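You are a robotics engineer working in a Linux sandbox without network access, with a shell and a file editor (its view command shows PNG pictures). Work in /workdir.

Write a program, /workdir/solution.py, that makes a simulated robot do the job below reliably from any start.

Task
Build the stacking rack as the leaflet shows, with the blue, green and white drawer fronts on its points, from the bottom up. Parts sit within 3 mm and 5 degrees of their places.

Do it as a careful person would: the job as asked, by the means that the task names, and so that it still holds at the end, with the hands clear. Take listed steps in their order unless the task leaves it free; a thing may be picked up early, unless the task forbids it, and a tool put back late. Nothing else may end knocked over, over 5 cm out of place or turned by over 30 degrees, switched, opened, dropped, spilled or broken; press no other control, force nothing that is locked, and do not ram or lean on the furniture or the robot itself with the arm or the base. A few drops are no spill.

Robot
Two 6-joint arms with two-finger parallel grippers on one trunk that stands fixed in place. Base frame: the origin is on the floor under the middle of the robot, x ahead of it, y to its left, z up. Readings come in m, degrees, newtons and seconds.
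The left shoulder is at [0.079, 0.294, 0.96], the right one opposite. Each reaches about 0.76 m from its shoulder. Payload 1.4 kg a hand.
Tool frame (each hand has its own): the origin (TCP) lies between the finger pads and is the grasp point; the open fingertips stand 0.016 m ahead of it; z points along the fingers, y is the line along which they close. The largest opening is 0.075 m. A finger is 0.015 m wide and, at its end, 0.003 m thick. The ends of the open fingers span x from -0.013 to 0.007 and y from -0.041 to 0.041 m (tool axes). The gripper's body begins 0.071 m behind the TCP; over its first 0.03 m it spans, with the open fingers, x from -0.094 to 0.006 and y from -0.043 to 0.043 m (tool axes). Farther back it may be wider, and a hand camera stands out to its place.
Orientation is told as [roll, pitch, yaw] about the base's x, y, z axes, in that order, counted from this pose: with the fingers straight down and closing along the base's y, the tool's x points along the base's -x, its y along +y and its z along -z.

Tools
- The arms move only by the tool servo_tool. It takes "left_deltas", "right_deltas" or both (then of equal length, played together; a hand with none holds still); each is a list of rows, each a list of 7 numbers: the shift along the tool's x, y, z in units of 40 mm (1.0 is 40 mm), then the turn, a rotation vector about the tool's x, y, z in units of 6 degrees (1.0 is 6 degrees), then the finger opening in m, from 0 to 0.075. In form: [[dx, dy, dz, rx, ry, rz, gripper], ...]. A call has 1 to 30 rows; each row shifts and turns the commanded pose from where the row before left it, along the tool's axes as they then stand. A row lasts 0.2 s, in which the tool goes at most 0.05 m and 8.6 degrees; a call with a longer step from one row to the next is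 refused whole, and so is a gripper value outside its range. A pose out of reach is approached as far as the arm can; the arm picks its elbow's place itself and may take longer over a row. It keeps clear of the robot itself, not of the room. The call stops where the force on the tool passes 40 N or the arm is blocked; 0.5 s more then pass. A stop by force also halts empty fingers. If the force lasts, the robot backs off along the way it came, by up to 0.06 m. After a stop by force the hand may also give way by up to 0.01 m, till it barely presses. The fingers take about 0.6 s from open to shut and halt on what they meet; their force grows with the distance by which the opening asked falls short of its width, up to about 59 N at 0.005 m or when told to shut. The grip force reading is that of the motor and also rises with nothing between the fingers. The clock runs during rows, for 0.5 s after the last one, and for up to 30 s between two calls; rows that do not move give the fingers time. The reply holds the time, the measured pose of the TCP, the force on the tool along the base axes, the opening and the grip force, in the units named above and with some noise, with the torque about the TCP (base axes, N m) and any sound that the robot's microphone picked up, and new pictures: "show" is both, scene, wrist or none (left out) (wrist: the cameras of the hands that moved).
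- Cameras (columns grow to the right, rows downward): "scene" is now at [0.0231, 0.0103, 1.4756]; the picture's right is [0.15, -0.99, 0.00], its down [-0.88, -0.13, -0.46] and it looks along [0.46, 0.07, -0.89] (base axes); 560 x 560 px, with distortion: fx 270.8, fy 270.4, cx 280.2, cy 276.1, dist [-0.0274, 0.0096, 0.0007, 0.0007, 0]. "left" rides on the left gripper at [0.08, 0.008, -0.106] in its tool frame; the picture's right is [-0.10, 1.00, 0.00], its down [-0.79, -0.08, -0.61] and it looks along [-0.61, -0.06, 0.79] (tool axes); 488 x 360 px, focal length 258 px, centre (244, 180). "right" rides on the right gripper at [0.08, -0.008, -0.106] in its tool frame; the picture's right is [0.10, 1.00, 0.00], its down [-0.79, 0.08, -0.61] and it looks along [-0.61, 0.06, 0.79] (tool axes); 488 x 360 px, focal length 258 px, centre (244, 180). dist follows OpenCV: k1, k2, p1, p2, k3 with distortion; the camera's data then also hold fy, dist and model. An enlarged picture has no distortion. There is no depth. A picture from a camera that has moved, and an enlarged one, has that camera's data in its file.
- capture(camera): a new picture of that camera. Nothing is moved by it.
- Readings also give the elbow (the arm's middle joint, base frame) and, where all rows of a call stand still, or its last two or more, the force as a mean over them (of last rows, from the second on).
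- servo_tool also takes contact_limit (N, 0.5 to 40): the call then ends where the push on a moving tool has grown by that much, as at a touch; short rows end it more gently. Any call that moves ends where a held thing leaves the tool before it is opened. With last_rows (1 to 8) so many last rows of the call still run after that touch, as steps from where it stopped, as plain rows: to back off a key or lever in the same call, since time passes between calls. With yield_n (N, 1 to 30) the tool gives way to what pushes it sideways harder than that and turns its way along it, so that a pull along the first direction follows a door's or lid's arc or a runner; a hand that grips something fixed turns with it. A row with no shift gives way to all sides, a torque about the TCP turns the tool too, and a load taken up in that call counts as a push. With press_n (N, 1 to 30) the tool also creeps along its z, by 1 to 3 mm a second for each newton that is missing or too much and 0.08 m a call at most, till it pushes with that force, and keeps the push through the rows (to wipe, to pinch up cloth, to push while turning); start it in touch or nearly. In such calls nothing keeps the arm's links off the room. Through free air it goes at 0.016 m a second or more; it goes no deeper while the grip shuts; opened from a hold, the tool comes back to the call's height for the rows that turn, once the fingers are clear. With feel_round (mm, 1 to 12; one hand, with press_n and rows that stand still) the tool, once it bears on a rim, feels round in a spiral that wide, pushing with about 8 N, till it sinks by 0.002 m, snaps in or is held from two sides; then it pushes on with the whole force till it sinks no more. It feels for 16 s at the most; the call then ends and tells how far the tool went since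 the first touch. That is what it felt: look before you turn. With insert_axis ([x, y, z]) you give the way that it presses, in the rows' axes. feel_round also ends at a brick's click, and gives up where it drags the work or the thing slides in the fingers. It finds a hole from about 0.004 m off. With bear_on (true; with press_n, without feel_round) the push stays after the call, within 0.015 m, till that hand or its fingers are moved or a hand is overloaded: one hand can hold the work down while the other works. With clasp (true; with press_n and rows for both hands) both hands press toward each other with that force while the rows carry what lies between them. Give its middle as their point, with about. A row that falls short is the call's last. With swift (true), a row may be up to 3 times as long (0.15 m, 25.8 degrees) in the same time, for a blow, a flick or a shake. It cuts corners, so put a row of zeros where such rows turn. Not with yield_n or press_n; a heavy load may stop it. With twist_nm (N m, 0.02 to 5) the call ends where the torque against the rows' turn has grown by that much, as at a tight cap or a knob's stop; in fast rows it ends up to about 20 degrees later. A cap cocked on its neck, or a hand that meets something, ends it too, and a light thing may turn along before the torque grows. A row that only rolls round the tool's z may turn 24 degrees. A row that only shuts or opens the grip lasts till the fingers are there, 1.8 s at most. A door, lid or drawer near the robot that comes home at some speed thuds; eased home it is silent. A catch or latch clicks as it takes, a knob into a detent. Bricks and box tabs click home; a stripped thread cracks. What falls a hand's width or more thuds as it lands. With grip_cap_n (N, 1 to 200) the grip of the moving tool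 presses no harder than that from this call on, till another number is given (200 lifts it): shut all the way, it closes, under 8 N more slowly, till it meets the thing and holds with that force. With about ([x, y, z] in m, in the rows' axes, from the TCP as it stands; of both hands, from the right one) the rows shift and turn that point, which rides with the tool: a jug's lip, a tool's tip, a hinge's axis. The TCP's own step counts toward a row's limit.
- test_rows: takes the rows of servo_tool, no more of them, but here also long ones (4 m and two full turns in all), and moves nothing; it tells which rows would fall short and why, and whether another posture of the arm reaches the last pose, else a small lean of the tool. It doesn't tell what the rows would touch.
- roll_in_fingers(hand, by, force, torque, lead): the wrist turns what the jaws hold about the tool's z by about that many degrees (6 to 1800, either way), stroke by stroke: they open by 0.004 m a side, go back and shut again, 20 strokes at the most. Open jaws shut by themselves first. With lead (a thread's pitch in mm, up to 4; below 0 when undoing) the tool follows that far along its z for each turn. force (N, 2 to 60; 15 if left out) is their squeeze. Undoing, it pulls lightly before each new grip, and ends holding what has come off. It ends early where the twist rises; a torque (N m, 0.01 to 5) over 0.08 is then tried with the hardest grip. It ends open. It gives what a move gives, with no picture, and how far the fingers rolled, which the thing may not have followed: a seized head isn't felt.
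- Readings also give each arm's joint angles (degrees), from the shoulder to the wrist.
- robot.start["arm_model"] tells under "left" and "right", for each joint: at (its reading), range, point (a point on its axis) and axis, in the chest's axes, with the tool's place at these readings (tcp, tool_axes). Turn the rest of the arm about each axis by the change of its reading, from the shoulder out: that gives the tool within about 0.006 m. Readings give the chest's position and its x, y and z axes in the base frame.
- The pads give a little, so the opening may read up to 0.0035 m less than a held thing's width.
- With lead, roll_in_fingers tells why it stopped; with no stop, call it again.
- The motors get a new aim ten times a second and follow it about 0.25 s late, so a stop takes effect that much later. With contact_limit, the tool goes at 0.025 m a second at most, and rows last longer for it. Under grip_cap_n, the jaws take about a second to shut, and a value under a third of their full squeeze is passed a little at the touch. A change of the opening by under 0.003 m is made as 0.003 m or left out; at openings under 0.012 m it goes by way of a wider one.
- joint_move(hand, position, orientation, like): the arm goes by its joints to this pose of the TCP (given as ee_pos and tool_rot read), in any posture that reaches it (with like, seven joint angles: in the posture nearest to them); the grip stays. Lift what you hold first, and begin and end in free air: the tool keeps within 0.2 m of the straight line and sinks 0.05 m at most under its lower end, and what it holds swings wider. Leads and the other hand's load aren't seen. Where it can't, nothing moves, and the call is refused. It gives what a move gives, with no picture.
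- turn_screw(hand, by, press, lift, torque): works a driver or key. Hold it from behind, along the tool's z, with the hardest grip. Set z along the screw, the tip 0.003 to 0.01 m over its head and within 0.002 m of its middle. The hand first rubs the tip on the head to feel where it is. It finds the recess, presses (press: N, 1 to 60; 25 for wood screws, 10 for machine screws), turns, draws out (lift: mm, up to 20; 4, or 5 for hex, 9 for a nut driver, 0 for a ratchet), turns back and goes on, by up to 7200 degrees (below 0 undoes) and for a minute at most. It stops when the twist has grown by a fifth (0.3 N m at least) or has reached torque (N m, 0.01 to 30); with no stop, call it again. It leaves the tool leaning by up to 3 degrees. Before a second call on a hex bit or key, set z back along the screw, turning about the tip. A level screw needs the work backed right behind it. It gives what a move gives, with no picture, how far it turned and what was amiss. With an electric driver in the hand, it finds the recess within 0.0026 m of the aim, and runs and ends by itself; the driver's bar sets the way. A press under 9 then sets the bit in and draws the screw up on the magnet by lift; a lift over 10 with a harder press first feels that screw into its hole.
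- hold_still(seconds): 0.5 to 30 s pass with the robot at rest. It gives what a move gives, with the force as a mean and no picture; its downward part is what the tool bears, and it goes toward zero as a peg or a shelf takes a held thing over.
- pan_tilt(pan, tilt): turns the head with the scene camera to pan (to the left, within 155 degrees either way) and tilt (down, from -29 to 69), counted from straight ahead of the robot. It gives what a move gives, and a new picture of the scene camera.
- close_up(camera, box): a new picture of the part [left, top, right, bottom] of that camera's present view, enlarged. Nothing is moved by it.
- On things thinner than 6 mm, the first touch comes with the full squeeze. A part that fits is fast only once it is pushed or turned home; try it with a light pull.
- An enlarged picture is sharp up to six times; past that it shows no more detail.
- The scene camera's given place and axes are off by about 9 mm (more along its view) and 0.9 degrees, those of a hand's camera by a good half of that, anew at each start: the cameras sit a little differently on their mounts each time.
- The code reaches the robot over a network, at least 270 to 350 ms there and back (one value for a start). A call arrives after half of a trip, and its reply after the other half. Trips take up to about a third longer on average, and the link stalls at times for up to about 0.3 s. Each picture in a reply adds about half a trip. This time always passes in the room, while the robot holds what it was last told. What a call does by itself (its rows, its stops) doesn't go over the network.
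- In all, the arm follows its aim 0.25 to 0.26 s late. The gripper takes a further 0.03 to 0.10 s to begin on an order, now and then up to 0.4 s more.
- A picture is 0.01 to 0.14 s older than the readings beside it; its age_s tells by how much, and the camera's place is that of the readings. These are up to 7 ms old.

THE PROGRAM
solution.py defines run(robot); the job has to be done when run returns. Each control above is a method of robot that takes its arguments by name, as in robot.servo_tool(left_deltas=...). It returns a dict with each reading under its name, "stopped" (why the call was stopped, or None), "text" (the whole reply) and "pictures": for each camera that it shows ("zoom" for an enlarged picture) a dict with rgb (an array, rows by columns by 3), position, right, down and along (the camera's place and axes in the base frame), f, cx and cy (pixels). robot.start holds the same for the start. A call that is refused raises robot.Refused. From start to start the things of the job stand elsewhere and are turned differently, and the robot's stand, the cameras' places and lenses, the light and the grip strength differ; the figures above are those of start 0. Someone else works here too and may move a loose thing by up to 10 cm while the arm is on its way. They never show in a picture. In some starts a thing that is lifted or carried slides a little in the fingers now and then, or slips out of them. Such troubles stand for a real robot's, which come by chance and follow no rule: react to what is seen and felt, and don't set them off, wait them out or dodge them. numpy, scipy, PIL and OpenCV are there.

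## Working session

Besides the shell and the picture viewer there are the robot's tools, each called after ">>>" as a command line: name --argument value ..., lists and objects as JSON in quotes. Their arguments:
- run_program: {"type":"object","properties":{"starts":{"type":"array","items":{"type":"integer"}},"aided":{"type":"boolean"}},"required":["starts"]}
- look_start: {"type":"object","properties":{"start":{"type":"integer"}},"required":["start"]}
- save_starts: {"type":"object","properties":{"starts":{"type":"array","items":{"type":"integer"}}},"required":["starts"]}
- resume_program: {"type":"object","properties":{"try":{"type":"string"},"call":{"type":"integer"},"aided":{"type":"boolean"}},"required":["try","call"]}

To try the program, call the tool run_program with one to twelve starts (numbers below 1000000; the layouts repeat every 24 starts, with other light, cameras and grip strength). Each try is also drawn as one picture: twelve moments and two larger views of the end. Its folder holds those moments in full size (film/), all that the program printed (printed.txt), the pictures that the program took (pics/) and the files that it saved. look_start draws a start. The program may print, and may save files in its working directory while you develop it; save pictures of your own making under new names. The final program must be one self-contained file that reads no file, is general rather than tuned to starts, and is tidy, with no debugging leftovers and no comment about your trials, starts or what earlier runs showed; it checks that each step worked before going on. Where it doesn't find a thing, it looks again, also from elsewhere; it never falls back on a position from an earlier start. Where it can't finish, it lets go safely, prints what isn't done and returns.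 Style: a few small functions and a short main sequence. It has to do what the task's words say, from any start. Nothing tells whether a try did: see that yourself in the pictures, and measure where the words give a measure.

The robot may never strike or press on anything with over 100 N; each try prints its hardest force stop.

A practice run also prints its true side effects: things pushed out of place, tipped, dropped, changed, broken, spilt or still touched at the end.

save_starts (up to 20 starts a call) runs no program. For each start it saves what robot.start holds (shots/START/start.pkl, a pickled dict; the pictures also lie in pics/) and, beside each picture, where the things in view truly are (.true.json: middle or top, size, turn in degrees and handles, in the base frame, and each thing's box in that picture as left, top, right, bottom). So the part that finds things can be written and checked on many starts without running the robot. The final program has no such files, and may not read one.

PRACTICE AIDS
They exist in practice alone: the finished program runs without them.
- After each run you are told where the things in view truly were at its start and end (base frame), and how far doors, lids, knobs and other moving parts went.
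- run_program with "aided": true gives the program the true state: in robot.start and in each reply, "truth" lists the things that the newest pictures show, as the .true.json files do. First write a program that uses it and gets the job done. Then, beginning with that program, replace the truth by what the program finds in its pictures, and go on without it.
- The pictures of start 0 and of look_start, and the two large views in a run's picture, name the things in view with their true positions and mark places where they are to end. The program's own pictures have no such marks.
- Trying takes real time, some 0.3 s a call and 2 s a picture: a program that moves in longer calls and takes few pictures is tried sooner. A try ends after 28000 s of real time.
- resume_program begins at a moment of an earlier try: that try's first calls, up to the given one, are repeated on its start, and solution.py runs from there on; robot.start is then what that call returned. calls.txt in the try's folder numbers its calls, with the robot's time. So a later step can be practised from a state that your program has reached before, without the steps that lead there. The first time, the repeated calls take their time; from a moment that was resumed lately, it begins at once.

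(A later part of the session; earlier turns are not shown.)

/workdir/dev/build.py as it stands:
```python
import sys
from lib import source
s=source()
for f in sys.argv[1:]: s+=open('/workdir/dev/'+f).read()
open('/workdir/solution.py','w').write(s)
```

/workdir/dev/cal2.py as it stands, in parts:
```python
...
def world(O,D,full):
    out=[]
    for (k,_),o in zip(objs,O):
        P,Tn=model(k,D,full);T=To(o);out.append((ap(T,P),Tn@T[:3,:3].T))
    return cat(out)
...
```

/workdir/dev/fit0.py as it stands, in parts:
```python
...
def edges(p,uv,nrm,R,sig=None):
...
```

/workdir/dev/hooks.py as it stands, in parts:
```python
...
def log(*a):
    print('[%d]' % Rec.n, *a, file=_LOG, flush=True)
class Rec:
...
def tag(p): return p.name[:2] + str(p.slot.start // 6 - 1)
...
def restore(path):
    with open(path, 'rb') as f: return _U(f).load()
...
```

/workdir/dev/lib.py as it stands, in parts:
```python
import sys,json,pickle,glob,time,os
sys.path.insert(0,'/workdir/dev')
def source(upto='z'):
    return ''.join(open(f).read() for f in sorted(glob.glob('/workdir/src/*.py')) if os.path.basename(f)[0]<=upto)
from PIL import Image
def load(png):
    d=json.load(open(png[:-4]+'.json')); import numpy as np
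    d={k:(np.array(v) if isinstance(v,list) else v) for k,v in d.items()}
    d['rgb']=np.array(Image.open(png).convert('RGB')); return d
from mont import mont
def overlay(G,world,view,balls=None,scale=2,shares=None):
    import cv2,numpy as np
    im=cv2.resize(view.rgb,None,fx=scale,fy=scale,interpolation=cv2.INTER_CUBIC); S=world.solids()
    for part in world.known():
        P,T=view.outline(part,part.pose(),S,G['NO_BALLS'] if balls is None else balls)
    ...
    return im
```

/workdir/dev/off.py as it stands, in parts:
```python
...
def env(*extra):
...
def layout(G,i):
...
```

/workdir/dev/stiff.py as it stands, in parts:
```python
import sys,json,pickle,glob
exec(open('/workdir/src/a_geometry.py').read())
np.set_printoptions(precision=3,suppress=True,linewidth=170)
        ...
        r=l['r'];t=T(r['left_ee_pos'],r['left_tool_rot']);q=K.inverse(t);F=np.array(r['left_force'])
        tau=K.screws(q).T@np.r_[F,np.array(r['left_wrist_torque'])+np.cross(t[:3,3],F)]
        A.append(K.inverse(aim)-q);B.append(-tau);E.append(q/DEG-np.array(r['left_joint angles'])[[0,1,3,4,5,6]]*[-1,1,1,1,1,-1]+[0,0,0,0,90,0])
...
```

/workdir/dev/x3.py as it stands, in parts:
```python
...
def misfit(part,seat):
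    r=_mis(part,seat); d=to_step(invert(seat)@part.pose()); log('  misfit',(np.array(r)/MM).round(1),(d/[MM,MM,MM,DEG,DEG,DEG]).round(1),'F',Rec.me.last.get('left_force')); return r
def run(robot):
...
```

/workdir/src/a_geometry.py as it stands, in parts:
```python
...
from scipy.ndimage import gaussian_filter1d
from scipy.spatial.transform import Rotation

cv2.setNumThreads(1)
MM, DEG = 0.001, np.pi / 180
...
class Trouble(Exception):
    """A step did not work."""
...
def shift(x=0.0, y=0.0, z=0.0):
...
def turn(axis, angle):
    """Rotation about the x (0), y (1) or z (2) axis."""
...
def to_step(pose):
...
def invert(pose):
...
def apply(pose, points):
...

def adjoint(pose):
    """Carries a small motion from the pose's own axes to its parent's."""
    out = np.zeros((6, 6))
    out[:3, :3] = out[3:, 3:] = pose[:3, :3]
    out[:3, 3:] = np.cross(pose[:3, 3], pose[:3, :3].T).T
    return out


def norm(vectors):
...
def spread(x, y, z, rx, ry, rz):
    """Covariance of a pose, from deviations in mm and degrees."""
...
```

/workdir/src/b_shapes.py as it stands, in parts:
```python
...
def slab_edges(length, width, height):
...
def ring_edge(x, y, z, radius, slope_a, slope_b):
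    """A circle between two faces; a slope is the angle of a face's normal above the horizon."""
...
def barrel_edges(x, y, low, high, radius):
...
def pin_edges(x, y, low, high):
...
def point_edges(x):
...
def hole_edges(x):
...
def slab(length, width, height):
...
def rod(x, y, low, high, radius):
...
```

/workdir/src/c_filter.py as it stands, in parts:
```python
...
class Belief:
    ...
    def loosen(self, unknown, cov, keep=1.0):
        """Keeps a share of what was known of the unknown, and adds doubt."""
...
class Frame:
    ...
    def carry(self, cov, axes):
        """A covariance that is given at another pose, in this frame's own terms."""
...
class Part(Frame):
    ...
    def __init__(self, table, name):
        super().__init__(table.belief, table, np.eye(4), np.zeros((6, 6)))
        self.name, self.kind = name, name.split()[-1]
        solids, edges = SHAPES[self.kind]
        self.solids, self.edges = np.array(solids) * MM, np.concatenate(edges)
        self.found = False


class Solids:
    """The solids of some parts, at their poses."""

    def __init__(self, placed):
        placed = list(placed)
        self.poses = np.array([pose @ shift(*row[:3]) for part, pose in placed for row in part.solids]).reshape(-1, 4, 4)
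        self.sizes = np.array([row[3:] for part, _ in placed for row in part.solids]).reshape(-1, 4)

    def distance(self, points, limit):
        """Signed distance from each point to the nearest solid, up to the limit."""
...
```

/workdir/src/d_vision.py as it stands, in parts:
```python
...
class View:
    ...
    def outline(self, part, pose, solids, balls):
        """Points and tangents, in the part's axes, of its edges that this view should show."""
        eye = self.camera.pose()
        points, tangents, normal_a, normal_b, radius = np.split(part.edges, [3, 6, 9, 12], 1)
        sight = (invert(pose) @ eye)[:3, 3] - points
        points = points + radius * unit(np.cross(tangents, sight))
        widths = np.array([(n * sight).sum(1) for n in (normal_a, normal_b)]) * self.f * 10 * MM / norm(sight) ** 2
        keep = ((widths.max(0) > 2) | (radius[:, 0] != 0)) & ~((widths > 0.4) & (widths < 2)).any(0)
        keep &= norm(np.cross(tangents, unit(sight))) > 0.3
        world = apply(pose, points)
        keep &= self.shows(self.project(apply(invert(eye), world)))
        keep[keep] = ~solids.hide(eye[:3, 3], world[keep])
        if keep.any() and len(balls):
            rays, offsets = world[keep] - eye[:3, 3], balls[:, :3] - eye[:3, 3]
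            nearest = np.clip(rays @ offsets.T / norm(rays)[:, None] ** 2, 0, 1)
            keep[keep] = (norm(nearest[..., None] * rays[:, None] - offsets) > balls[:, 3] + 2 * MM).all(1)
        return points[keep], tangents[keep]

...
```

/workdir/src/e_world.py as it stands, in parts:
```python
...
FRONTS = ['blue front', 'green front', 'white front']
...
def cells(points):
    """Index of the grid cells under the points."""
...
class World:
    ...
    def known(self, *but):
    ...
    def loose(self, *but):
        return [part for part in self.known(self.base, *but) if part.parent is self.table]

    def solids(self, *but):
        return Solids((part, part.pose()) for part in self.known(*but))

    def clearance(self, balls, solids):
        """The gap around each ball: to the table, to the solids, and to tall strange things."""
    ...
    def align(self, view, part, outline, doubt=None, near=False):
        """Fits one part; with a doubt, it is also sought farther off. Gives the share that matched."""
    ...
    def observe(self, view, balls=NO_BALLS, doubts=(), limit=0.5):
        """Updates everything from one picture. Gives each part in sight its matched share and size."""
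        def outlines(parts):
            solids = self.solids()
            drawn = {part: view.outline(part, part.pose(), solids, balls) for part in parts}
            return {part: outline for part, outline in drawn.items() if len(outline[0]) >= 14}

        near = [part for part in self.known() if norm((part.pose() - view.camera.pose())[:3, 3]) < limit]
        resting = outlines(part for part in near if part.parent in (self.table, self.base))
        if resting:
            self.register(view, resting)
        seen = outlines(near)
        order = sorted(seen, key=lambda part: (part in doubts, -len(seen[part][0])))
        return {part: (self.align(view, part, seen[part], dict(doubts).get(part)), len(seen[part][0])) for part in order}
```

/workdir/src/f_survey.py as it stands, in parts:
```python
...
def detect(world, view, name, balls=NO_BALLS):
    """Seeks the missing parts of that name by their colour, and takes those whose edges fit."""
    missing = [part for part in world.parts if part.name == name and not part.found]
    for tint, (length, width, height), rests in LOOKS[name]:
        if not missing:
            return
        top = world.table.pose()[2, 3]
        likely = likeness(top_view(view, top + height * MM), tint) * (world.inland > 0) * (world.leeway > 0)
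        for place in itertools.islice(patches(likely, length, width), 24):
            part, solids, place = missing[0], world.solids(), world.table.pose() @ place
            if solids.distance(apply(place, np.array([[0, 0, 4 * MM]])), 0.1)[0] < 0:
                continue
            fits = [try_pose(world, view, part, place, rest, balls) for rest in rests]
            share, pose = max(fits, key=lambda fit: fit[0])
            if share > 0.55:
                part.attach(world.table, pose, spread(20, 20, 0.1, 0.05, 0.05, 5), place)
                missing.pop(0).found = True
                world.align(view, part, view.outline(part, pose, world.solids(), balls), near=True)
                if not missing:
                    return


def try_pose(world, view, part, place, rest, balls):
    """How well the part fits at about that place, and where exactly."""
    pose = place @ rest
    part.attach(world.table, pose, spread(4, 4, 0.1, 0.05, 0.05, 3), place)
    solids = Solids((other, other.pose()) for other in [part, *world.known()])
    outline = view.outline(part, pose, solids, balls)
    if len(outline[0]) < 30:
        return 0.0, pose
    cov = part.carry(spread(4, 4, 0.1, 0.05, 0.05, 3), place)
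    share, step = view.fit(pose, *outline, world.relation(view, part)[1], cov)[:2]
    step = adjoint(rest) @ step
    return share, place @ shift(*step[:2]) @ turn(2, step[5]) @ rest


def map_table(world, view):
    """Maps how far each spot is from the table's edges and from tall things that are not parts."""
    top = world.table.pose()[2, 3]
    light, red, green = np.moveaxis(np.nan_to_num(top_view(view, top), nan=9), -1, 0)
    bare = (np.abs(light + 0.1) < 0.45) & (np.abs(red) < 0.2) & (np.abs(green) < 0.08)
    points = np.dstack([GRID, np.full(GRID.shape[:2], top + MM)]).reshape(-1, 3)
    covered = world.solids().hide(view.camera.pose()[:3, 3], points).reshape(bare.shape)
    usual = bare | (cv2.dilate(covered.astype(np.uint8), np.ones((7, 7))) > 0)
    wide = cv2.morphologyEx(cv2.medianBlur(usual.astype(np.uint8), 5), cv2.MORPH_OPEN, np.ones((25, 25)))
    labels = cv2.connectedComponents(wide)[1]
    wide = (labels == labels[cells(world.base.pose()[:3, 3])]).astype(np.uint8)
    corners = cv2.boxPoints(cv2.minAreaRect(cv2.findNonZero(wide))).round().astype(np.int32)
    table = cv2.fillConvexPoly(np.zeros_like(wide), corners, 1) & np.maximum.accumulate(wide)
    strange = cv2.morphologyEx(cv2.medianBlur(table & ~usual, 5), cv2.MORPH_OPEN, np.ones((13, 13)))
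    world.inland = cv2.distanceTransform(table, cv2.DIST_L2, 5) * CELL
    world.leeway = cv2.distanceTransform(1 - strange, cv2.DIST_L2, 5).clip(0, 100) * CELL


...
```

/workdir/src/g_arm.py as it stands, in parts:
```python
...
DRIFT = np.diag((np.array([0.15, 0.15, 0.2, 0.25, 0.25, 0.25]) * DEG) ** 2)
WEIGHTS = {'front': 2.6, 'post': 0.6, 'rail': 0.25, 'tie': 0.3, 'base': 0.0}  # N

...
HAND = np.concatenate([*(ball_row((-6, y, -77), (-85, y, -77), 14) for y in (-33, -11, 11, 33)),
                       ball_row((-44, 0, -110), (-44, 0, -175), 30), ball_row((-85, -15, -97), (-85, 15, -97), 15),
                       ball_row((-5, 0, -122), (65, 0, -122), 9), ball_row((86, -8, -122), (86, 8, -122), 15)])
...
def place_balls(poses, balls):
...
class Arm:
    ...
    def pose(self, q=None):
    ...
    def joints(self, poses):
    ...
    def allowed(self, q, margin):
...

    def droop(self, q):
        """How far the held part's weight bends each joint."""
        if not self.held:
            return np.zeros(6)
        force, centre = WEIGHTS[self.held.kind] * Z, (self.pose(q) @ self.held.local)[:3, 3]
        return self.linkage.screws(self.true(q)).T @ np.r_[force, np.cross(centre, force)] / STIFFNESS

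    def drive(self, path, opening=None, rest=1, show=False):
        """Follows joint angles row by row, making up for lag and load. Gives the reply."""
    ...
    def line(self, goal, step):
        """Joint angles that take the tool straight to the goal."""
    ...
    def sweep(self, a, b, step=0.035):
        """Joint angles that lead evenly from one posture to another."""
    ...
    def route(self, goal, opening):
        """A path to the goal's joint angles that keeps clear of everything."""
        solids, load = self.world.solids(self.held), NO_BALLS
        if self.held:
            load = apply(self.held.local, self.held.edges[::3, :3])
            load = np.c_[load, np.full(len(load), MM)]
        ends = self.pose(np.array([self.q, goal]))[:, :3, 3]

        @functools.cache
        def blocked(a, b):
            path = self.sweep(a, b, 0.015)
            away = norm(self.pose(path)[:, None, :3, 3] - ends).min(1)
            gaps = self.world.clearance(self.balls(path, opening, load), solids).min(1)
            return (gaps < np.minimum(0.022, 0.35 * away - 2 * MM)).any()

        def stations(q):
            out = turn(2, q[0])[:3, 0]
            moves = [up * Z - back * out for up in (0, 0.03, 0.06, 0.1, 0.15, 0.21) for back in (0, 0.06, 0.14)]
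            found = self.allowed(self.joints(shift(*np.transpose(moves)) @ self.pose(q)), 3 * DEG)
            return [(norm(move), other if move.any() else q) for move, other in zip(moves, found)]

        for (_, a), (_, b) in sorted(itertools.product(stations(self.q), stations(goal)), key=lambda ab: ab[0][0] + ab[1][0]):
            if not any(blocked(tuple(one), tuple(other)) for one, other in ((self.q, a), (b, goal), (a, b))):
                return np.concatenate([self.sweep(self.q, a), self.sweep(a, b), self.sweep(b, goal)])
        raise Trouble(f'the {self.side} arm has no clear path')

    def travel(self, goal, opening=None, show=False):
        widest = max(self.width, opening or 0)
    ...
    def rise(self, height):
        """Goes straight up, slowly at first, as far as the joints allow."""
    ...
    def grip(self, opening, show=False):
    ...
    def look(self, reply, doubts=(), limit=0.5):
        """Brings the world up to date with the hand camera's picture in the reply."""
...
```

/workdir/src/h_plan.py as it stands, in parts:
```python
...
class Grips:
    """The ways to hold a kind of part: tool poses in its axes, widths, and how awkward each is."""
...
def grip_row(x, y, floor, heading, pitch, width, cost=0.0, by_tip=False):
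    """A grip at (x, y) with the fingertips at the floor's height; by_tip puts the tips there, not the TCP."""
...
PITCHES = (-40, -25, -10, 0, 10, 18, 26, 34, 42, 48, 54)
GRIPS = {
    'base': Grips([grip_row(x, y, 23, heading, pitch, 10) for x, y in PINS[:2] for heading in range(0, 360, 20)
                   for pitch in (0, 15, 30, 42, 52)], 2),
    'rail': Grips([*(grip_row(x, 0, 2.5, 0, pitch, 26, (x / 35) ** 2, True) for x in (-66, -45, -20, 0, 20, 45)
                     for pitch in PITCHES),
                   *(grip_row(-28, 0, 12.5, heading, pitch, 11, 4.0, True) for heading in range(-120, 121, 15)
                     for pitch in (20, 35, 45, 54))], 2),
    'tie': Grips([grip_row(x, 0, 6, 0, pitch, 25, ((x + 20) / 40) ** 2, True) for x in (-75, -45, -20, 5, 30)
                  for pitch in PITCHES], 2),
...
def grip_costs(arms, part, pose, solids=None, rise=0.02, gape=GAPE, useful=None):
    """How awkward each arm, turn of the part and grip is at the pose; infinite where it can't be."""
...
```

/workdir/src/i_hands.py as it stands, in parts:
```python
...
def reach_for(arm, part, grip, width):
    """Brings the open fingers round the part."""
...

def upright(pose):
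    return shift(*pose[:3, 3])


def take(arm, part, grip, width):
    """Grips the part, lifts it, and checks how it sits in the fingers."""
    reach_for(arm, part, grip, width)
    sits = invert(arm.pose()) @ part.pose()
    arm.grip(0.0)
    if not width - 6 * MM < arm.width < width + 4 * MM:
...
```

```bash
cd /workdir/dev && cat > x5.py <<'E'
def run(robot):
    robot=Rec(robot); job=restore('/workdir/runs/014_start75/snap/0020.pkl'); w=job.world; arm=job.arms[0]; base=w.base
    G=GRIPS['base']; c=grip_costs([arm],base,base.pose(),w.solids())[0]+G.costs
    t,g=np.unravel_index(c.argmin(),c.shape); grip=G.turns[t]@G.poses[g]; log('grip',c.min(),grip[:3,3],grip[:3,1],grip[:3,2])
    reach_for(arm,base,grip,0.01); sits=invert(arm.pose())@base.pose(); arm.grip(0.0); log('width',arm.width,robot.last['left_gripper_force'])
    start=base.pose(); U=[MM,MM,MM,DEG,DEG,DEG]
    sign=1 if (start[:3,:3]@grip[:3,3])[1]<0 else -1
    def rep(tag,want,r):
        arm.look(r,{base:base.carry(spread(6,6,3,2,2,5),base.pose())})
        log(tag,'base-want',(to_step(invert(want)@base.pose())/U).round(1),'inhand',(to_step(invert(sits)@invert(arm.pose())@base.pose())/U).round(1),'lag',(arm.lag/DEG).round(1),'F',r['left_force'],r['left_wrist_torque'],arm.width)
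    for k in list(range(1,11))+[10,10]:
        want=shift(0.003*k)@start@turn(2,sign*2.5*k*DEG)
        q=arm.joints(want@invert(sits)); r=arm.drive(arm.line(want@invert(sits),0.004),show=True); arm.lag=np.clip(arm.lag+0.7*(q-arm.q),-12*DEG,12*DEG)
        w.belief.loosen(base,spread(3,3,0.5,0.3,0.3,2)); rep('drag%d'%k,want,r)
    arm.lag*=0; r=arm.drive([arm.q],show=True); rep('relax',want,r); start=base.pose(); sits=invert(arm.pose())@base.pose()
    for k in list(range(1,7))+[6,6,6,3,1,0]:
        want=shift(z=0.003*k)@start
        q=arm.joints(want@invert(sits)); r=arm.drive(arm.line(want@invert(sits),0.004),show=True); arm.lag=np.clip(arm.lag+0.7*(q-arm.q),-12*DEG,12*DEG)
        w.belief.loosen(base,spread(1,1,3,1,1,1)); rep('lift%d'%k,want,r)
    arm.lag*=0; r=arm.drive([arm.q],show=True); arm.grip(0.025); arm.rise(0.05)
E
python3 build.py hooks.py x5.py
```

```text
(no output)
```

>>> resume_program --try "014_start75" --call 20 --aided true

```text
start 75: the program ran to its end; ended at 131 s after 32 calls; force stops 0; side effects: none; picture: runs/015_start75/film.png
truly, at the start (base frame, m): rack base middle [0.495, 0.3, 0.764], turned -90.0 degrees; pointed rail middle [0.356, 0.051, 0.751], turned 19.0 degrees; pointed rail middle [0.286, -0.004, 0.751], turned 1.0 degrees; blue slab front middle [0.479, 0.636, 0.761], turned -87.0 degrees; rack post middle [0.344, -0.107, 0.785], turned -118.0 degrees; rack post middle [0.446, -0.108, 0.785], turned -99.0 degrees; rack post middle [0.509, -0.094, 0.785], turned -107.0 degrees; rack post middle [0.558, -0.102, 0.785], turned -77.0 degrees; pointed rail middle [0.457, 0.013, 0.751], turned 156.0 degrees; pointed rail middle [0.75, 0.241, 0.751], turned -112.0 degrees; green slab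 front middle [0.62, 0.657, 0.761], turned -101.0 degrees; rack post middle [0.35, -0.172, 0.785], turned -80.0 degrees; rack post middle [0.491, -0.198, 0.785], turned -86.0 degrees; rack post middle [0.618, -0.15, 0.785], turned -67.0 degrees; rack post middle [0.569, -0.163, 0.785], turned -77.0 degrees; pointed rail middle [0.549, 0.037, 0.751], turned 169.0 degrees
truly, at the end (base frame, m): rack base middle [0.54, 0.293, 0.764], turned -72.0 degrees; pointed rail middle [0.356, 0.051, 0.751], turned 19.0 degrees; pointed rail middle [0.286, -0.004, 0.751], turned 1.0 degrees; blue slab front middle [0.479, 0.636, 0.761], turned -87.0 degrees; rack post middle [0.344, -0.107, 0.785], turned -118.0 degrees; rack post middle [0.446, -0.108, 0.785], turned -99.0 degrees; rack post middle [0.509, -0.094, 0.785], turned -107.0 degrees; rack post middle [0.558, -0.102, 0.785], turned -77.0 degrees; pointed rail middle [0.457, 0.013, 0.751], turned 156.0 degrees; pointed rail middle [0.75, 0.241, 0.751], turned -112.0 degrees; green slab front middle [0.62, 0.657, 0.761], turned -101.0 degrees; rack post middle [0.35, -0.172, 0.785], turned -80.0 degrees; rack post middle [0.491, -0.198, 0.785], turned -86.0 degrees; rack post middle [0.618, -0.15, 0.785], turned -67.0 degrees; rack post middle [0.569, -0.163, 0.785], turned -77.0 degrees; pointed rail middle [0.549, 0.037, 0.751], turned 169.0 degrees
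```

```bash
cd /workdir; d=$(ls -d runs/* | tail -1); echo $d; grep -v "  see" $d/dev.log | cut -c1-260
```

```text
runs/015_start75
[0] grip 0.5001978667363933 [-0.09  0.06  0.04] [0.64 0.77 0.  ] [ 0.2  -0.17 -0.97]
[4] width 0.0093 56.5
[5] drag1 base-want [-1.1  3.3  0.3  0.3 -0.  -1.7] inhand [-2.7 -3.7  1.1 -0.9  0.  -1.5] lag [-0.1  0.6 -0.4 -0.6 -0.3 -0.1] F [-5.6, 2.2, 1.3] [-0.13, -0.47, 0.03] 0.0095
[6] drag2 base-want [-4.4  5.   0.6  0.3  0.3 -1.9] inhand [-3.5 -4.3  2.5 -1.5 -0.1 -1.9] lag [-0.1  0.6 -0.3 -1.9 -0.8  0. ] F [-2.1, 0.2, 2.2] [-0.19, -0.63, 0.05] 0.0095
[7] drag3 base-want [-5.8  2.9  0.4  0.2  0.3 -2.5] inhand [-3.7 -4.5  2.9 -1.5 -0.4 -2.3] lag [-0.1  0.6 -0.3 -2.9 -1.6 -0.1] F [-5.7, 1.5, 3.8] [-0.31, -0.36, -0.01] 0.0095
[8] drag4 base-want [-7.3  0.4  0.5  0.3  0.3 -3.2] inhand [-4.5 -4.6  2.  -0.9 -0.1 -2.7] lag [ 0.   0.6 -0.2 -3.5 -2.2 -0.3] F [-6.0, 1.3, 3.2] [-0.37, -0.18, -0.01] 0.0095
[9] drag5 base-want [-8.2  0.2  0.5  0.7  0.5 -4.3] inhand [-6.1 -4.7  1.6 -0.4  0.3 -3.3] lag [ 0.2  0.9 -0.5 -3.9 -2.6 -0.8] F [-4.9, 0.5, 4.9] [-0.37, -0.45, -0.01] 0.0095
[10] drag6 base-want [-8.5 -3.1  0.2  0.4  0.3 -4.6] inhand [-6.8 -6.   0.5 -0.1  0.3 -4.1] lag [ 0.3  0.9 -0.6 -4.2 -2.8 -0.9] F [-4.9, 0.2, 5.8] [-0.24, -0.15, 0.0] 0.0095
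[11] drag7 base-want [-8.5 -4.6  0.1  0.4  0.4 -5. ] inhand [-7.5 -6.2 -0.1  0.3  0.4 -4.6] lag [ 0.4  1.1 -0.8 -4.3 -2.8 -1.1] F [-4.7, -0.4, 4.0] [-0.09, -0.01, -0.04] 0.0095
[12] drag8 base-want [-8.3 -7.6 -0.   0.2  0.1 -4.8] inhand [-7.6 -6.4 -1.2  0.5  0.8 -4.6] lag [ 0.5  0.9 -0.2 -4.7 -2.5 -0.9] F [-8.5, 0.9, 3.4] [-0.14, -0.18, -0.06] 0.0095
[13] drag9 base-want [-7.5 -7.1  0.1  0.3  0.1 -6. ] inhand [-8.3 -7.  -0.6  0.5  0.6 -5.4] lag [ 0.6  1.  -0.5 -4.5 -2.1 -1.3] F [-3.6, -1.2, 5.1] [-0.04, -0.08, -0.05] 0.0095
[14] drag10 base-want [-7.  -9.2 -0.4  0.6  0.2 -5.2] inhand [-8.7 -9.  -0.7  0.7  0.6 -5.2] lag [ 0.6  1.  -0.6 -4.5 -1.9 -1.3] F [-4.0, -0.7, 2.8] [-0.04, -0.07, -0.07] 0.0095
[15] drag10 base-want [-7.  -9.1 -0.5  0.5  0.2 -5.2] inhand [-8.7 -8.9 -0.7  0.7  0.6 -5.2] lag [ 0.7  1.  -0.7 -4.5 -1.6 -1.2] F [-5.2, -1.1, 3.4] [-0.1, -0.13, -0.06] 0.0095
[16] drag10 base-want [-7.  -9.2 -0.5  0.5  0.2 -5.2] inhand [-8.6 -9.  -0.8  0.6  0.5 -5.2] lag [ 0.7  1.  -0.7 -4.6 -1.3 -1.2] F [-4.2, -1.3, 3.9] [0.1, -0.05, -0.01] 0.0095
[17] relax base-want [-8.5 -7.7  0.3  0.1  0.1 -5.8] inhand [-8.6 -8.5 -0.4 -0.   0.5 -5.7] lag [ 0.  0. -0. -0. -0. -0.] F [-5.4, -0.6, 1.5] [0.05, -0.33, -0.09] 0.0095
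[18] lift1 base-want [ 0.7 -0.2 -3.1  0.2  0.1 -0. ] inhand [-0.3 -0.   0.1  0.1  0.1 -0.1] lag [-0.  -0.3  0.1  0.1 -0.1 -0. ] F [-2.9, 0.9, -1.2] [-0.12, -0.2, -0.01] 0.0095
[19] lift2 base-want [ 0.8 -0.3 -6.2  0.2  0.   0.1] inhand [-0.5 -0.1  0.   0.1  0.1 -0.1] lag [-0.1 -0.8  0.   0.4 -0.1 -0. ] F [0.1, 0.5, -3.1] [-0.17, -0.05, -0.06] 0.0095
[20] lift3 base-want [ 1.6  0.2 -8.6  0.5 -0.1 -0.3] inhand [-0.6 -1.3 -1.3  0.1  0.2 -0.5] lag [-0.1 -1.2 -0.2  0.8 -0.1  0. ] F [4.3, 0.4, -3.9] [-0.11, 0.0, -0.08] 0.0095
[21] lift4 base-want [ 0.5  2.8 -9.1  1.9  0.6 -0.9] inhand [-1.9 -1.2 -2.7  0.9  0.9 -1. ] lag [-0.2 -1.7 -0.4  0.8 -0.3 -0. ] F [1.3, 0.2, -4.1] [-0.19, 0.01, 0.01] 0.0095
[22] lift5 base-want [  1.    3.5 -11.6   1.5   0.4  -1.1] inhand [ 1.9 -4.3 -6.7 -0.2  0.1 -1.1] lag [-0.1 -2.  -0.3  0.2 -1.1  0. ] F [-6.6, 1.9, -2.7] [-0.22, 0.05, -0.09] 0.0095
[23] lift6 base-want [  1.1   2.5 -14.5   2.    1.2  -1.2] inhand [  3.   -4.2 -10.7   0.8   0.5  -1.1] lag [-0.1 -1.9 -0.7  0.1 -1.8 -0. ] F [2.0, 0.3, -5.0] [-0.33, 0.12, 0.03] 0.0095
[24] lift6 base-want [  1.2   2.  -14.1   1.8   1.5  -1.4] inhand [  3.5  -1.7 -13.5   1.1   0.9  -1.4] lag [-0.  -1.8 -0.7 -0.3 -2.4  0.1] F [-4.0, 1.6, -4.8] [-0.43, 0.14, 0.0] 0.0095
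[25] lift6 base-want [  1.6   0.5 -14.2   1.8   1.8  -1.4] inhand [  3.9  -1.1 -14.8   1.4   1.2  -1.4] lag [-0.1 -1.8 -0.5 -0.6 -2.8  0.1] F [-0.9, -0.6, -5.2] [-0.41, 0.12, 0.07] 0.0095
[26] lift6 base-want [  2.   -1.2 -14.9   1.9   1.9  -1.2] inhand [  4.   -0.7 -15.7   2.    1.5  -1.2] lag [-0.1 -1.6 -0.5 -0.5 -3.   0.2] F [2.2, -2.0, -5.0] [-0.31, 0.11, 0.03] 0.0095
[27] lift3 base-want [ 0.6 -3.8 -4.1  2.3  2.2 -0.5] inhand [  1.1  -0.3 -12.9   3.3   2.4  -0.4] lag [-0.  -1.  -0.4 -0.7 -2.5  0.2] F [-2.1, 0.2, -2.2] [-0.2, 0.08, 0.06] 0.0095
[28] lift1 base-want [-0.4 -3.9  3.4  1.4  1.4 -1. ] inhand [ 0.2  0.4 -8.5  2.9  2.3 -0.7] lag [ 0.3 -0.3 -0.3 -1.  -1.4  0.4] F [-1.4, -1.2, -0.8] [0.1, 0.02, 0.05] 0.0095
[29] lift0 base-want [-4.7 -3.3  1.3  0.2  1.1 -0.5] inhand [-1.3  1.5 -3.9  1.6  1.7  0.2] lag [ 0.7 -0.2 -0.1 -0.8 -0.5  0.4] F [0.4, -2.5, -0.1] [0.23, -0.04, 0.0] 0.0095
```

```bash
cd /workdir/dev && python3 - <<'E'
p='/workdir/src/h_plan.py';s=open(p).read()
a=s.index("    'rail': Grips([*(");b=s.index("    'tie': Grips")
s=s[:a]+"""    'rail': Grips([grip_row(x, 0, 3, 0, pitch, 26, (x / 40) ** 2, True) for x in (-70, -45, -20, 0, 20, 45)
                   for pitch in PITCHES], 2),
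"""+s[b:]
open(p,'w').write(s)
E
cat > reach.py <<'E'
from off import *
G=env(); globals().update({k:v for k,v in G.items() if not k.startswith('__')})
for i in range(12):
    job=layout(G,i); w=job.world; out=[]
    for p in w.loose():
        gc=GRIPS[p.kind].costs
        f=lambda S,T=p.pose():(grip_costs(job.arms,p,T,S)+gc).reshape(2,-1).min(1)
        a=f(Solids([(p,p.pose())])); b=f(Solids([(p,p.pose()),(w.base,w.base.pose())])); c=f(w.solids())
        if c.min()>2.5:
            sk=[min(f(Solids([(p,p.pose()@turn(2,s*k*DEG))]),p.pose()@turn(2,s*k*DEG)).min() for s in(-1,1)) for k in (20,35)]
            out.append('%s free%s base%s all%s skew%s'%(tag(p),a.round(1),b.round(1),c.round(1),np.round(sk,1)))
    print(i,'\n   '.join(out))
E
time python3 reach.py
```

```text
0 ra6 free[inf inf] base[inf inf] all[inf inf] skew[1.1 0.7]
   ra7 free[4.5 inf] base[inf inf] all[inf inf] skew[2.1 1.5]
1 ra8 free[inf inf] base[inf inf] all[inf inf] skew[0.8 0.6]
2 ra6 free[inf inf] base[inf inf] all[inf inf] skew[0.7 0.6]
   ra7 free[inf inf] base[inf inf] all[inf inf] skew[inf 4.1]
   ra9 free[inf inf] base[inf inf] all[inf inf] skew[inf 1.1]
   po19 free[inf inf] base[inf inf] all[inf inf] skew[inf inf]
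3 ra6 free[inf inf] base[inf inf] all[inf inf] skew[0.7 0.6]
4 ra6 free[2.4 inf] base[4.1 inf] all[4.1 inf] skew[2.1 2.1]
   ra8 free[inf inf] base[inf inf] all[inf inf] skew[1.7 0.8]
5 ra6 free[inf inf] base[inf inf] all[inf inf] skew[inf 3.9]
   ra8 free[inf inf] base[inf inf] all[inf inf] skew[inf 3.9]
6 ra7 free[inf inf] base[inf inf] all[inf inf] skew[1.1 0.7]
7 ra7 free[inf inf] base[inf inf] all[inf inf] skew[inf 4.3]
8 ra8 free[inf inf] base[inf inf] all[inf inf] skew[inf inf]
9 ra6 free[inf inf] base[inf inf] all[inf inf] skew[2.3 2.2]
   ra7 free[inf inf] base[inf inf] all[inf inf] skew[inf inf]
10 ra6 free[inf inf] base[inf inf] all[inf inf] skew[inf inf]
   ra9 free[inf inf] base[inf inf] all[inf inf] skew[4.8 1.4]
11 ra8 free[inf 3.9] base[inf 3.9] all[inf inf] skew[3.9 2.1]
real	0m9.597s
user	0m9.434s
sys	0m0.147s
```

```bash
cd /workdir/src && python3 - <<'E'
s=open('b_shapes.py').read()
a=s.index("PINS = ")
s=s[:a]+'''class Shape:
    """The solids and edges of a kind of part, and balls that cover the ground it stands on."""

    def __init__(self, solids, edges):
        self.solids, self.edges = np.array(solids) * MM, np.concatenate(edges)
        half = self.solids[0, 3:5] + self.solids[0, 6]
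        counts = np.ceil(half / (15 * MM)).astype(int)
        x, y = (np.linspace(-1, 1, 2 * n + 1)[1::2] * size for n, size in zip(counts, half))
        self.ground = np.array([[a, b, 6 * MM, (half / counts).max()] for a in x for b in y])


PINS = [(x, y) for x in (-85, 85) for y in (-64, 64)]
POINTS = (-28.5, 28.5)
SHAPES = {
    'base': Shape([slab(230, 176, 20), *(rod(x, y, 20, 48, 5) for x, y in PINS)],
                  [*slab_edges(230, 176, 20), *(edge for x, y in PINS for edge in pin_edges(x, y, 20, 48))]),
    'rail': Shape([slab(158, 26, 12), *(rod(x, 0, 12, 22, 5) for x in POINTS)],
                  [*slab_edges(158, 26, 12), *hole_edges(-64), *hole_edges(64),
                   *(edge for x in POINTS for edge in point_edges(x))]),
    'tie': Shape([slab(200, 25, 12)], [*slab_edges(200, 25, 12), *hole_edges(-85), *hole_edges(85)]),
    'post': Shape([rod(0, 0, 0, 62, 11), rod(0, 0, 62, 90, 5)],
                  [*barrel_edges(0, 0, 0, 62, 11), ring_edge(0, 0, 0, 11, -90, 0), ring_edge(0, 0, 19, 11, 0, 0),
                   ring_edge(0, 0, 62, 11, 0, 90), *pin_edges(0, 0, 62, 90)]),
    'front': Shape([slab(240, 90, 18), rod(0, 0, 18, 42, 11)],
                   [*slab_edges(240, 90, 18), *barrel_edges(0, 0, 29, 39, 11), ring_edge(0, 0, 41, 10.3, 30, 90)]),
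}
'''
open('b_shapes.py','w').write(s)

s=open('c_filter.py').read()
s=s.replace('''        solids, edges = SHAPES[self.kind]
        self.solids, self.edges = np.array(solids) * MM, np.concatenate(edges)
        self.found = False
''','''        self.shape = SHAPES[self.kind]
        self.found = self.fitted = False
        self.misses = 0

    def placed(self):
        return self.shape, self.pose()
''')
s=s.replace('''    """The solids of some parts, at their poses."""''','''    """The solids of some shapes, at their poses."""''')
s=s.replace('''[pose @ shift(*row[:3]) for part, pose in placed for row in part.solids]''','''[pose @ shift(*row[:3]) for shape, pose in placed for row in shape.solids]''')
s=s.replace('''[row[3:] for part, _ in placed for row in part.solids]''','''[row[3:] for shape, _ in placed for row in shape.solids]''')
open('c_filter.py','w').write(s)

s=open('d_vision.py').read()
s=s.replace("np.split(part.edges,","np.split(part.shape.edges,")
open('d_vision.py','w').write(s)

s=open('e_world.py').read()
s=s.replace("return [part for part in self.known(self.base, *but) if part.parent is self.table]","return [part for part in self.known(self.base, *but) if not part.fitted]")
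s=s.replace("Solids((part, part.pose()) for part in self.known(*but))","Solids(part.placed() for part in self.known(*but))")
s=s.replace('''        return {part: (self.align(view, part, seen[part], dict(doubts).get(part)), len(seen[part][0])) for part in order}
''','''        shares = {part: self.align(view, part, seen[part], dict(doubts).get(part)) for part in order}
        for part, share in shares.items():
            part.misses = 0 if share > 0.45 else part.misses + (share < 0.3 and len(seen[part][0]) >= 40)
        return shares
''').replace("Gives each part in sight its matched share and size.","Gives the matched share of each part in sight.")
open('e_world.py','w').write(s)

s=open('f_survey.py').read()
s=s.replace("Solids((other, other.pose()) for other in [part, *world.known()])","Solids(other.placed() for other in [part, *world.known()])")
s=s.replace("(world.leeway > 0)\n","(world.leeway > 0.03)\n")
a=s.index("    wide = (labels ==");b=s.index("    strange = cv2")
s=s[:a]+'''    wide = labels == labels[cells(world.base.pose()[:3, 3])]
    rows = slice(cells(np.array([0.7, 0]))[0])
    row, column = np.indices(wide.shape)
    table = ((row > first_line(wide.T)(column)) & (column > first_line(wide[rows])(row))
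             & (column[:, ::-1] > first_line(wide[rows, ::-1])(row))).astype(np.uint8)
'''+s[b:]
s=s.replace('''def map_table(world, view):''','''def first_line(mask):
    """The straight line on which most rows of the mask begin."""
    rows = np.flatnonzero(mask.any(1))[::3]
    return np.poly1d(siegelslopes(mask[rows].argmax(1), rows)[:2])


def map_table(world, view):''')
open('f_survey.py','w').write(s)
s=open('a_geometry.py').read()
s=s.replace("from scipy.spatial.transform import Rotation\n","from scipy.spatial.transform import Rotation\nfrom scipy.stats import siegelslopes\n")
s=s.replace('''def adjoint(pose):''','''def upright(pose):
    return shift(*pose[:3, 3])


def bearing(vectors):
    return np.arctan2(vectors[..., 1], vectors[..., 0])


def adjoint(pose):''')
open('a_geometry.py','w').write(s)

s=open('g_arm.py').read()
s=s.replace('''    def droop(self, q):''','''    def space(self, q, opening):
        """The arm's balls, each with a margin that grows with its distance from the fingers."""
        balls = self.balls(q, opening)
        far = norm(balls[..., :3] - self.pose(q)[..., None, :3, 3])
        balls[..., 3] += np.clip(0.06 * far - 2 * MM, 0, 0.012)
        return balls

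    def droop(self, q):''')
s=s.replace("self.held.edges[::3, :3]","self.held.shape.edges[::3, :3]")
a=s.index("        def stations(q):");b=s.index("        raise Trouble(f'the {self.side} arm has no clear path')")
s=s[:a]+'''        def stations(q):
            out = turn(2, q[0])[:3, 0]
            moves = np.array([up * Z - back * out for up in (0, 0.03, 0.06, 0.1, 0.15, 0.21) for back in (0, 0.06, 0.14)])
            found = np.r_[[q], self.allowed(self.joints(shift(*moves[1:].T) @ self.pose(q)), 3 * DEG)]
            balls = self.balls(found, opening, load)
            low = np.maximum(self.world.table.pose()[2, 3] + CRUISE - (balls[..., 2] - balls[..., 3]).min(1), 0)
            return zip(norm(moves) + 5 * low * (norm(ends[0, :2] - ends[1, :2]) > 0.06), found)

        for (_, a), (_, b) in sorted(itertools.product(stations(self.q), stations(goal)), key=lambda ab: ab[0][0] + ab[1][0]):
            if not any(blocked(tuple(one), tuple(other)) for one, other in ((self.q, a), (b, goal), (a, b))):
                return np.concatenate([self.sweep(self.q, a), self.sweep(a, b), self.sweep(b, goal)])
'''+s[b:]
s=s.replace("WEIGHTS = {","CRUISE = 0.11                                               # over the table; clears a standing post\nWEIGHTS = {")
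open('g_arm.py','w').write(s)
E
cat > h_plan.py <<'E'


# ---------------------------------------------------------------- grips

GAPE = 14 * MM      # how much wider than a part the fingers open
ASIDE = 4.0         # the cost of having to put a part aside; an easy grip costs about 0.3


class Grips:
    """Ways to hold a kind of part, as tool poses in its axes.

    A grip may come in askew, from its entry pose; the jaws then swing the part square.
    """

    def __init__(self, kind, symmetry, rows):
        self.shape, self.turns = SHAPES[kind], turn(2, np.arange(symmetry) * 2 * np.pi / symmetry)
        own = Solids([(self.shape, np.eye(4))])
        rows = [row for row in rows if (own.distance(apply(row[0], HAND[:, :3]), 0.05) > HAND[:, 3] + 5 * MM).all()]
        self.poses, self.swings, self.widths, self.spans, self.costs = (np.array(column) for column in zip(*rows))
        self.entries = self.swings[:, -1] @ self.poses


def grip_row(x, y, floor, heading, pitch, width, cost=0.0, by_tip=False, skew=0):
    """A grip at (x, y) with the fingertips at the floor's height; by_tip puts the tips there, not the TCP."""
    tool = turn(1, np.pi - pitch * DEG)
    tips = apply(tool, np.array([[6.5, 0, 16], [-5, 0, 16], [0, 0, 16]]))
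    lead = by_tip * tips[0 if pitch > 15 else 2, 0]
    pose = shift(x * MM, y * MM, (floor - tips[:, 2].min()) * MM) @ turn(2, heading * DEG) @ shift(-lead * MM) @ tool
    swing = shift(x * MM) @ turn(2, np.linspace(0, skew, 4) * DEG) @ shift(-x * MM)
    span = width / np.cos(skew * DEG) + 30 * abs(np.tan(skew * DEG))
    return pose, swing, width * MM, span * MM, cost + 0.6 * ((pitch - 15) / 40) ** 2 + abs(skew) / 30


PITCHES = (-40, -25, -10, 0, 10, 18, 26, 34, 42, 48, 54)
GRIPS = {
    'base': Grips('base', 2, [grip_row(x, y, 24, heading, pitch, 10) for x, y in PINS[:2]
                              for heading in range(0, 360, 20) for pitch in (0, 15, 30, 42, 50)]),
    'rail': Grips('rail', 2, [*(grip_row(x, 0, 3, 0, pitch, 26, (x / 50) ** 2, True)
                                for x in (-68, -45, -20, 0, 20, 45) for pitch in PITCHES),
                              *(grip_row(x, 0, 3, 0, pitch, 26, (x / 50) ** 2, True, skew)
                                for x in (-58, -30, 0) for pitch in PITCHES[5:-1] for skew in (-35, -20, 20, 35))]),
    'tie': Grips('tie', 2, [grip_row(x, 0, 5.5, 0, pitch, 25, ((x + 10) / 45) ** 2, True)
                            for x in (-70, -45, -20, 5, 30) for pitch in PITCHES]),
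    'post': Grips('post', 24, [grip_row(0, 0, 35, 0, pitch, 22) for pitch in PITCHES]),
    'front': Grips('front', 2, [grip_row(0, 0, 22, heading, pitch, 22)
                                for heading in range(0, 180, 15) for pitch in PITCHES[2:]]),
}
RAKES = Grips('tie', 2, [grip_row(-72, 0, 3, 0, pitch, 25, 0, True) for pitch in PITCHES[5:]])
PRESSES = Grips('tie', 2, [grip_row(x, 0, 12, heading, pitch, 0, abs(x) / 30, True)
                           for x in (0, -20) for heading in range(0, 180, 30) for pitch in PITCHES[3:-1]])


class Scene:
    """What has to be kept clear of: fixed things, and parts that can be put aside at a cost."""

    def __init__(self, world, fixed, movable=()):
        self.world, self.fixed = world, Solids(fixed)
        self.movable = {part: Solids([part.placed()]) for part in movable}

    def gaps(self, balls):
        return {part: solids.distance(balls[..., :3], 0.07) - balls[..., 3] for part, solids in self.movable.items()}

    def blockers(self, balls):
        return [part for part, gaps in self.gaps(balls).items() if gaps.min() <= 0]

    def arm_cost(self, balls):
        """A cost for each set of balls that grows as things come near; infinite if a fixed thing is in the way."""
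        def nearness(gaps):
            cost = 12 * (balls[..., 3] * np.exp(-np.abs(gaps) / (5 * MM))).sum(-1)
            return np.where(gaps.min(-1) > 0, np.minimum(cost, ASIDE - 1), np.inf)

        return (nearness(self.world.clearance(balls, self.fixed))
                + sum(np.minimum(nearness(gaps), ASIDE) for gaps in self.gaps(balls).values()))

    def ground_cost(self, balls):
        """The same for a part that slides over the table."""
        edge = np.minimum(self.world.inland[cells(balls)], self.world.leeway[cells(balls)])
        free = (np.minimum(edge, self.fixed.distance(balls[..., :3], 0.07)) > balls[..., 3]).all(-1)
        return np.where(free, 0, np.inf) + sum(ASIDE * (gaps.min(-1) <= 0) for gaps in self.gaps(balls).values())


def ground(shape, poses, margin):
    """Balls that cover the ground under a run of poses."""
    balls = place_balls(poses, shape.ground + [0, 0, 0, margin])
    return balls.reshape(balls.shape[:-3] + (-1, 4))


def posture_cost(arm, tools, rise):
    """Joint angles for the tool poses, and a cost that grows near the limits, there or the rise higher."""
    q = arm.joints(tools)
    room = np.minimum(arm.room(q), arm.room(arm.joints(shift(z=rise) @ tools)) + 2 * DEG)
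    return q, np.where(room > 4 * DEG, 2 * np.exp(-np.abs(room) / (6 * DEG)), np.inf)


def grip_costs(arms, grips, pose, scene=None, taking=False, useful=None, rise=0.02, gape=GAPE):
    """How awkward each arm, turn of the part and grip is at the pose; infinite where it can't be."""
    poses = pose[..., None, :, :] @ grips.turns
    costs = np.full(pose.shape[:-2] + (len(arms), len(grips.turns), len(grips.poses)), np.inf)
    for i, arm in enumerate(arms):
        chosen = np.flatnonzero(np.isfinite(grips.costs if useful is None else useful[i]))
        tools = poses[..., None, :, :] @ (grips.entries if taking else grips.poses)[chosen]
        q, cost = posture_cost(arm, tools, rise)
        openings = (grips.spans if taking else grips.widths)[chosen] + gape
        for opening in np.unique(openings) if scene else ():
            these = np.isfinite(cost) & (openings == opening)
            if these.any():
                cost[these] += scene.arm_cost(arm.space(q[these], opening))
        costs[..., i, :, :][..., chosen] = cost + taking * grips.costs[chosen]
    askew = grips.spans > grips.widths
    if scene and taking and askew.any():
        costs[..., askew] += scene.ground_cost(ground(grips.shape, poses[:, None, None] @ grips.swings[askew, 1:], 5 * MM))
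    return costs


def cheapest(costs):
    return np.unravel_index(np.argmin(costs), costs.shape)


# ---------------------------------------------------------------- the leaflet

class Step:
    """One part's seat in the base's axes; the last depth to it is on pins, the last drop it slides by itself."""

    def __init__(self, name, x, y, z, heading=0, depth=0, drop=0, gape=GAPE):
        self.name, self.kind = name, name.split()[-1]
        self.seat = shift(x * MM, y * MM, z * MM) @ turn(2, heading * DEG)
        self.depth, self.drop, self.gape = depth * MM, drop * MM, gape
        self.part = None


def leaflet():
    """The steps in the leaflet's order, in groups whose own order is free."""
    groups = []
    for front, z in zip(FRONTS, (20, 94, 168)):
        groups.append([Step('rail', x, 0, z, 90, 28) for x in (-85, 85)])
        groups.append([Step(front, 0, 0, z + 22)])
        groups.append([Step('post', x, y, z + 12, 0, 16) for x, y in PINS])
    groups[-1] = [Step('tie', 0, y, 180, 0, 16, 10, -2 * MM) for y in (-64, 64)]
    return groups
E
python3 - <<'E'
import sys;sys.path.insert(0,'/workdir/dev')
from lib import source
import time;t=time.time();G={};exec(source('h'),G);print(time.time()-t,{k:len(g.poses) for k,g in G['GRIPS'].items()},len(G['RAKES'].poses),len(G['PRESSES'].poses),{k:s.ground.shape for k,s in G['SHAPES'].items()})
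E
```

```text
1.220902681350708 {'base': 178, 'rail': 124, 'tie': 52, 'post': 11, 'front': 108} 6 84 {'base': (48, 4), 'rail': (6, 4), 'tie': (7, 4), 'post': (1, 4), 'front': (24, 4)}
```

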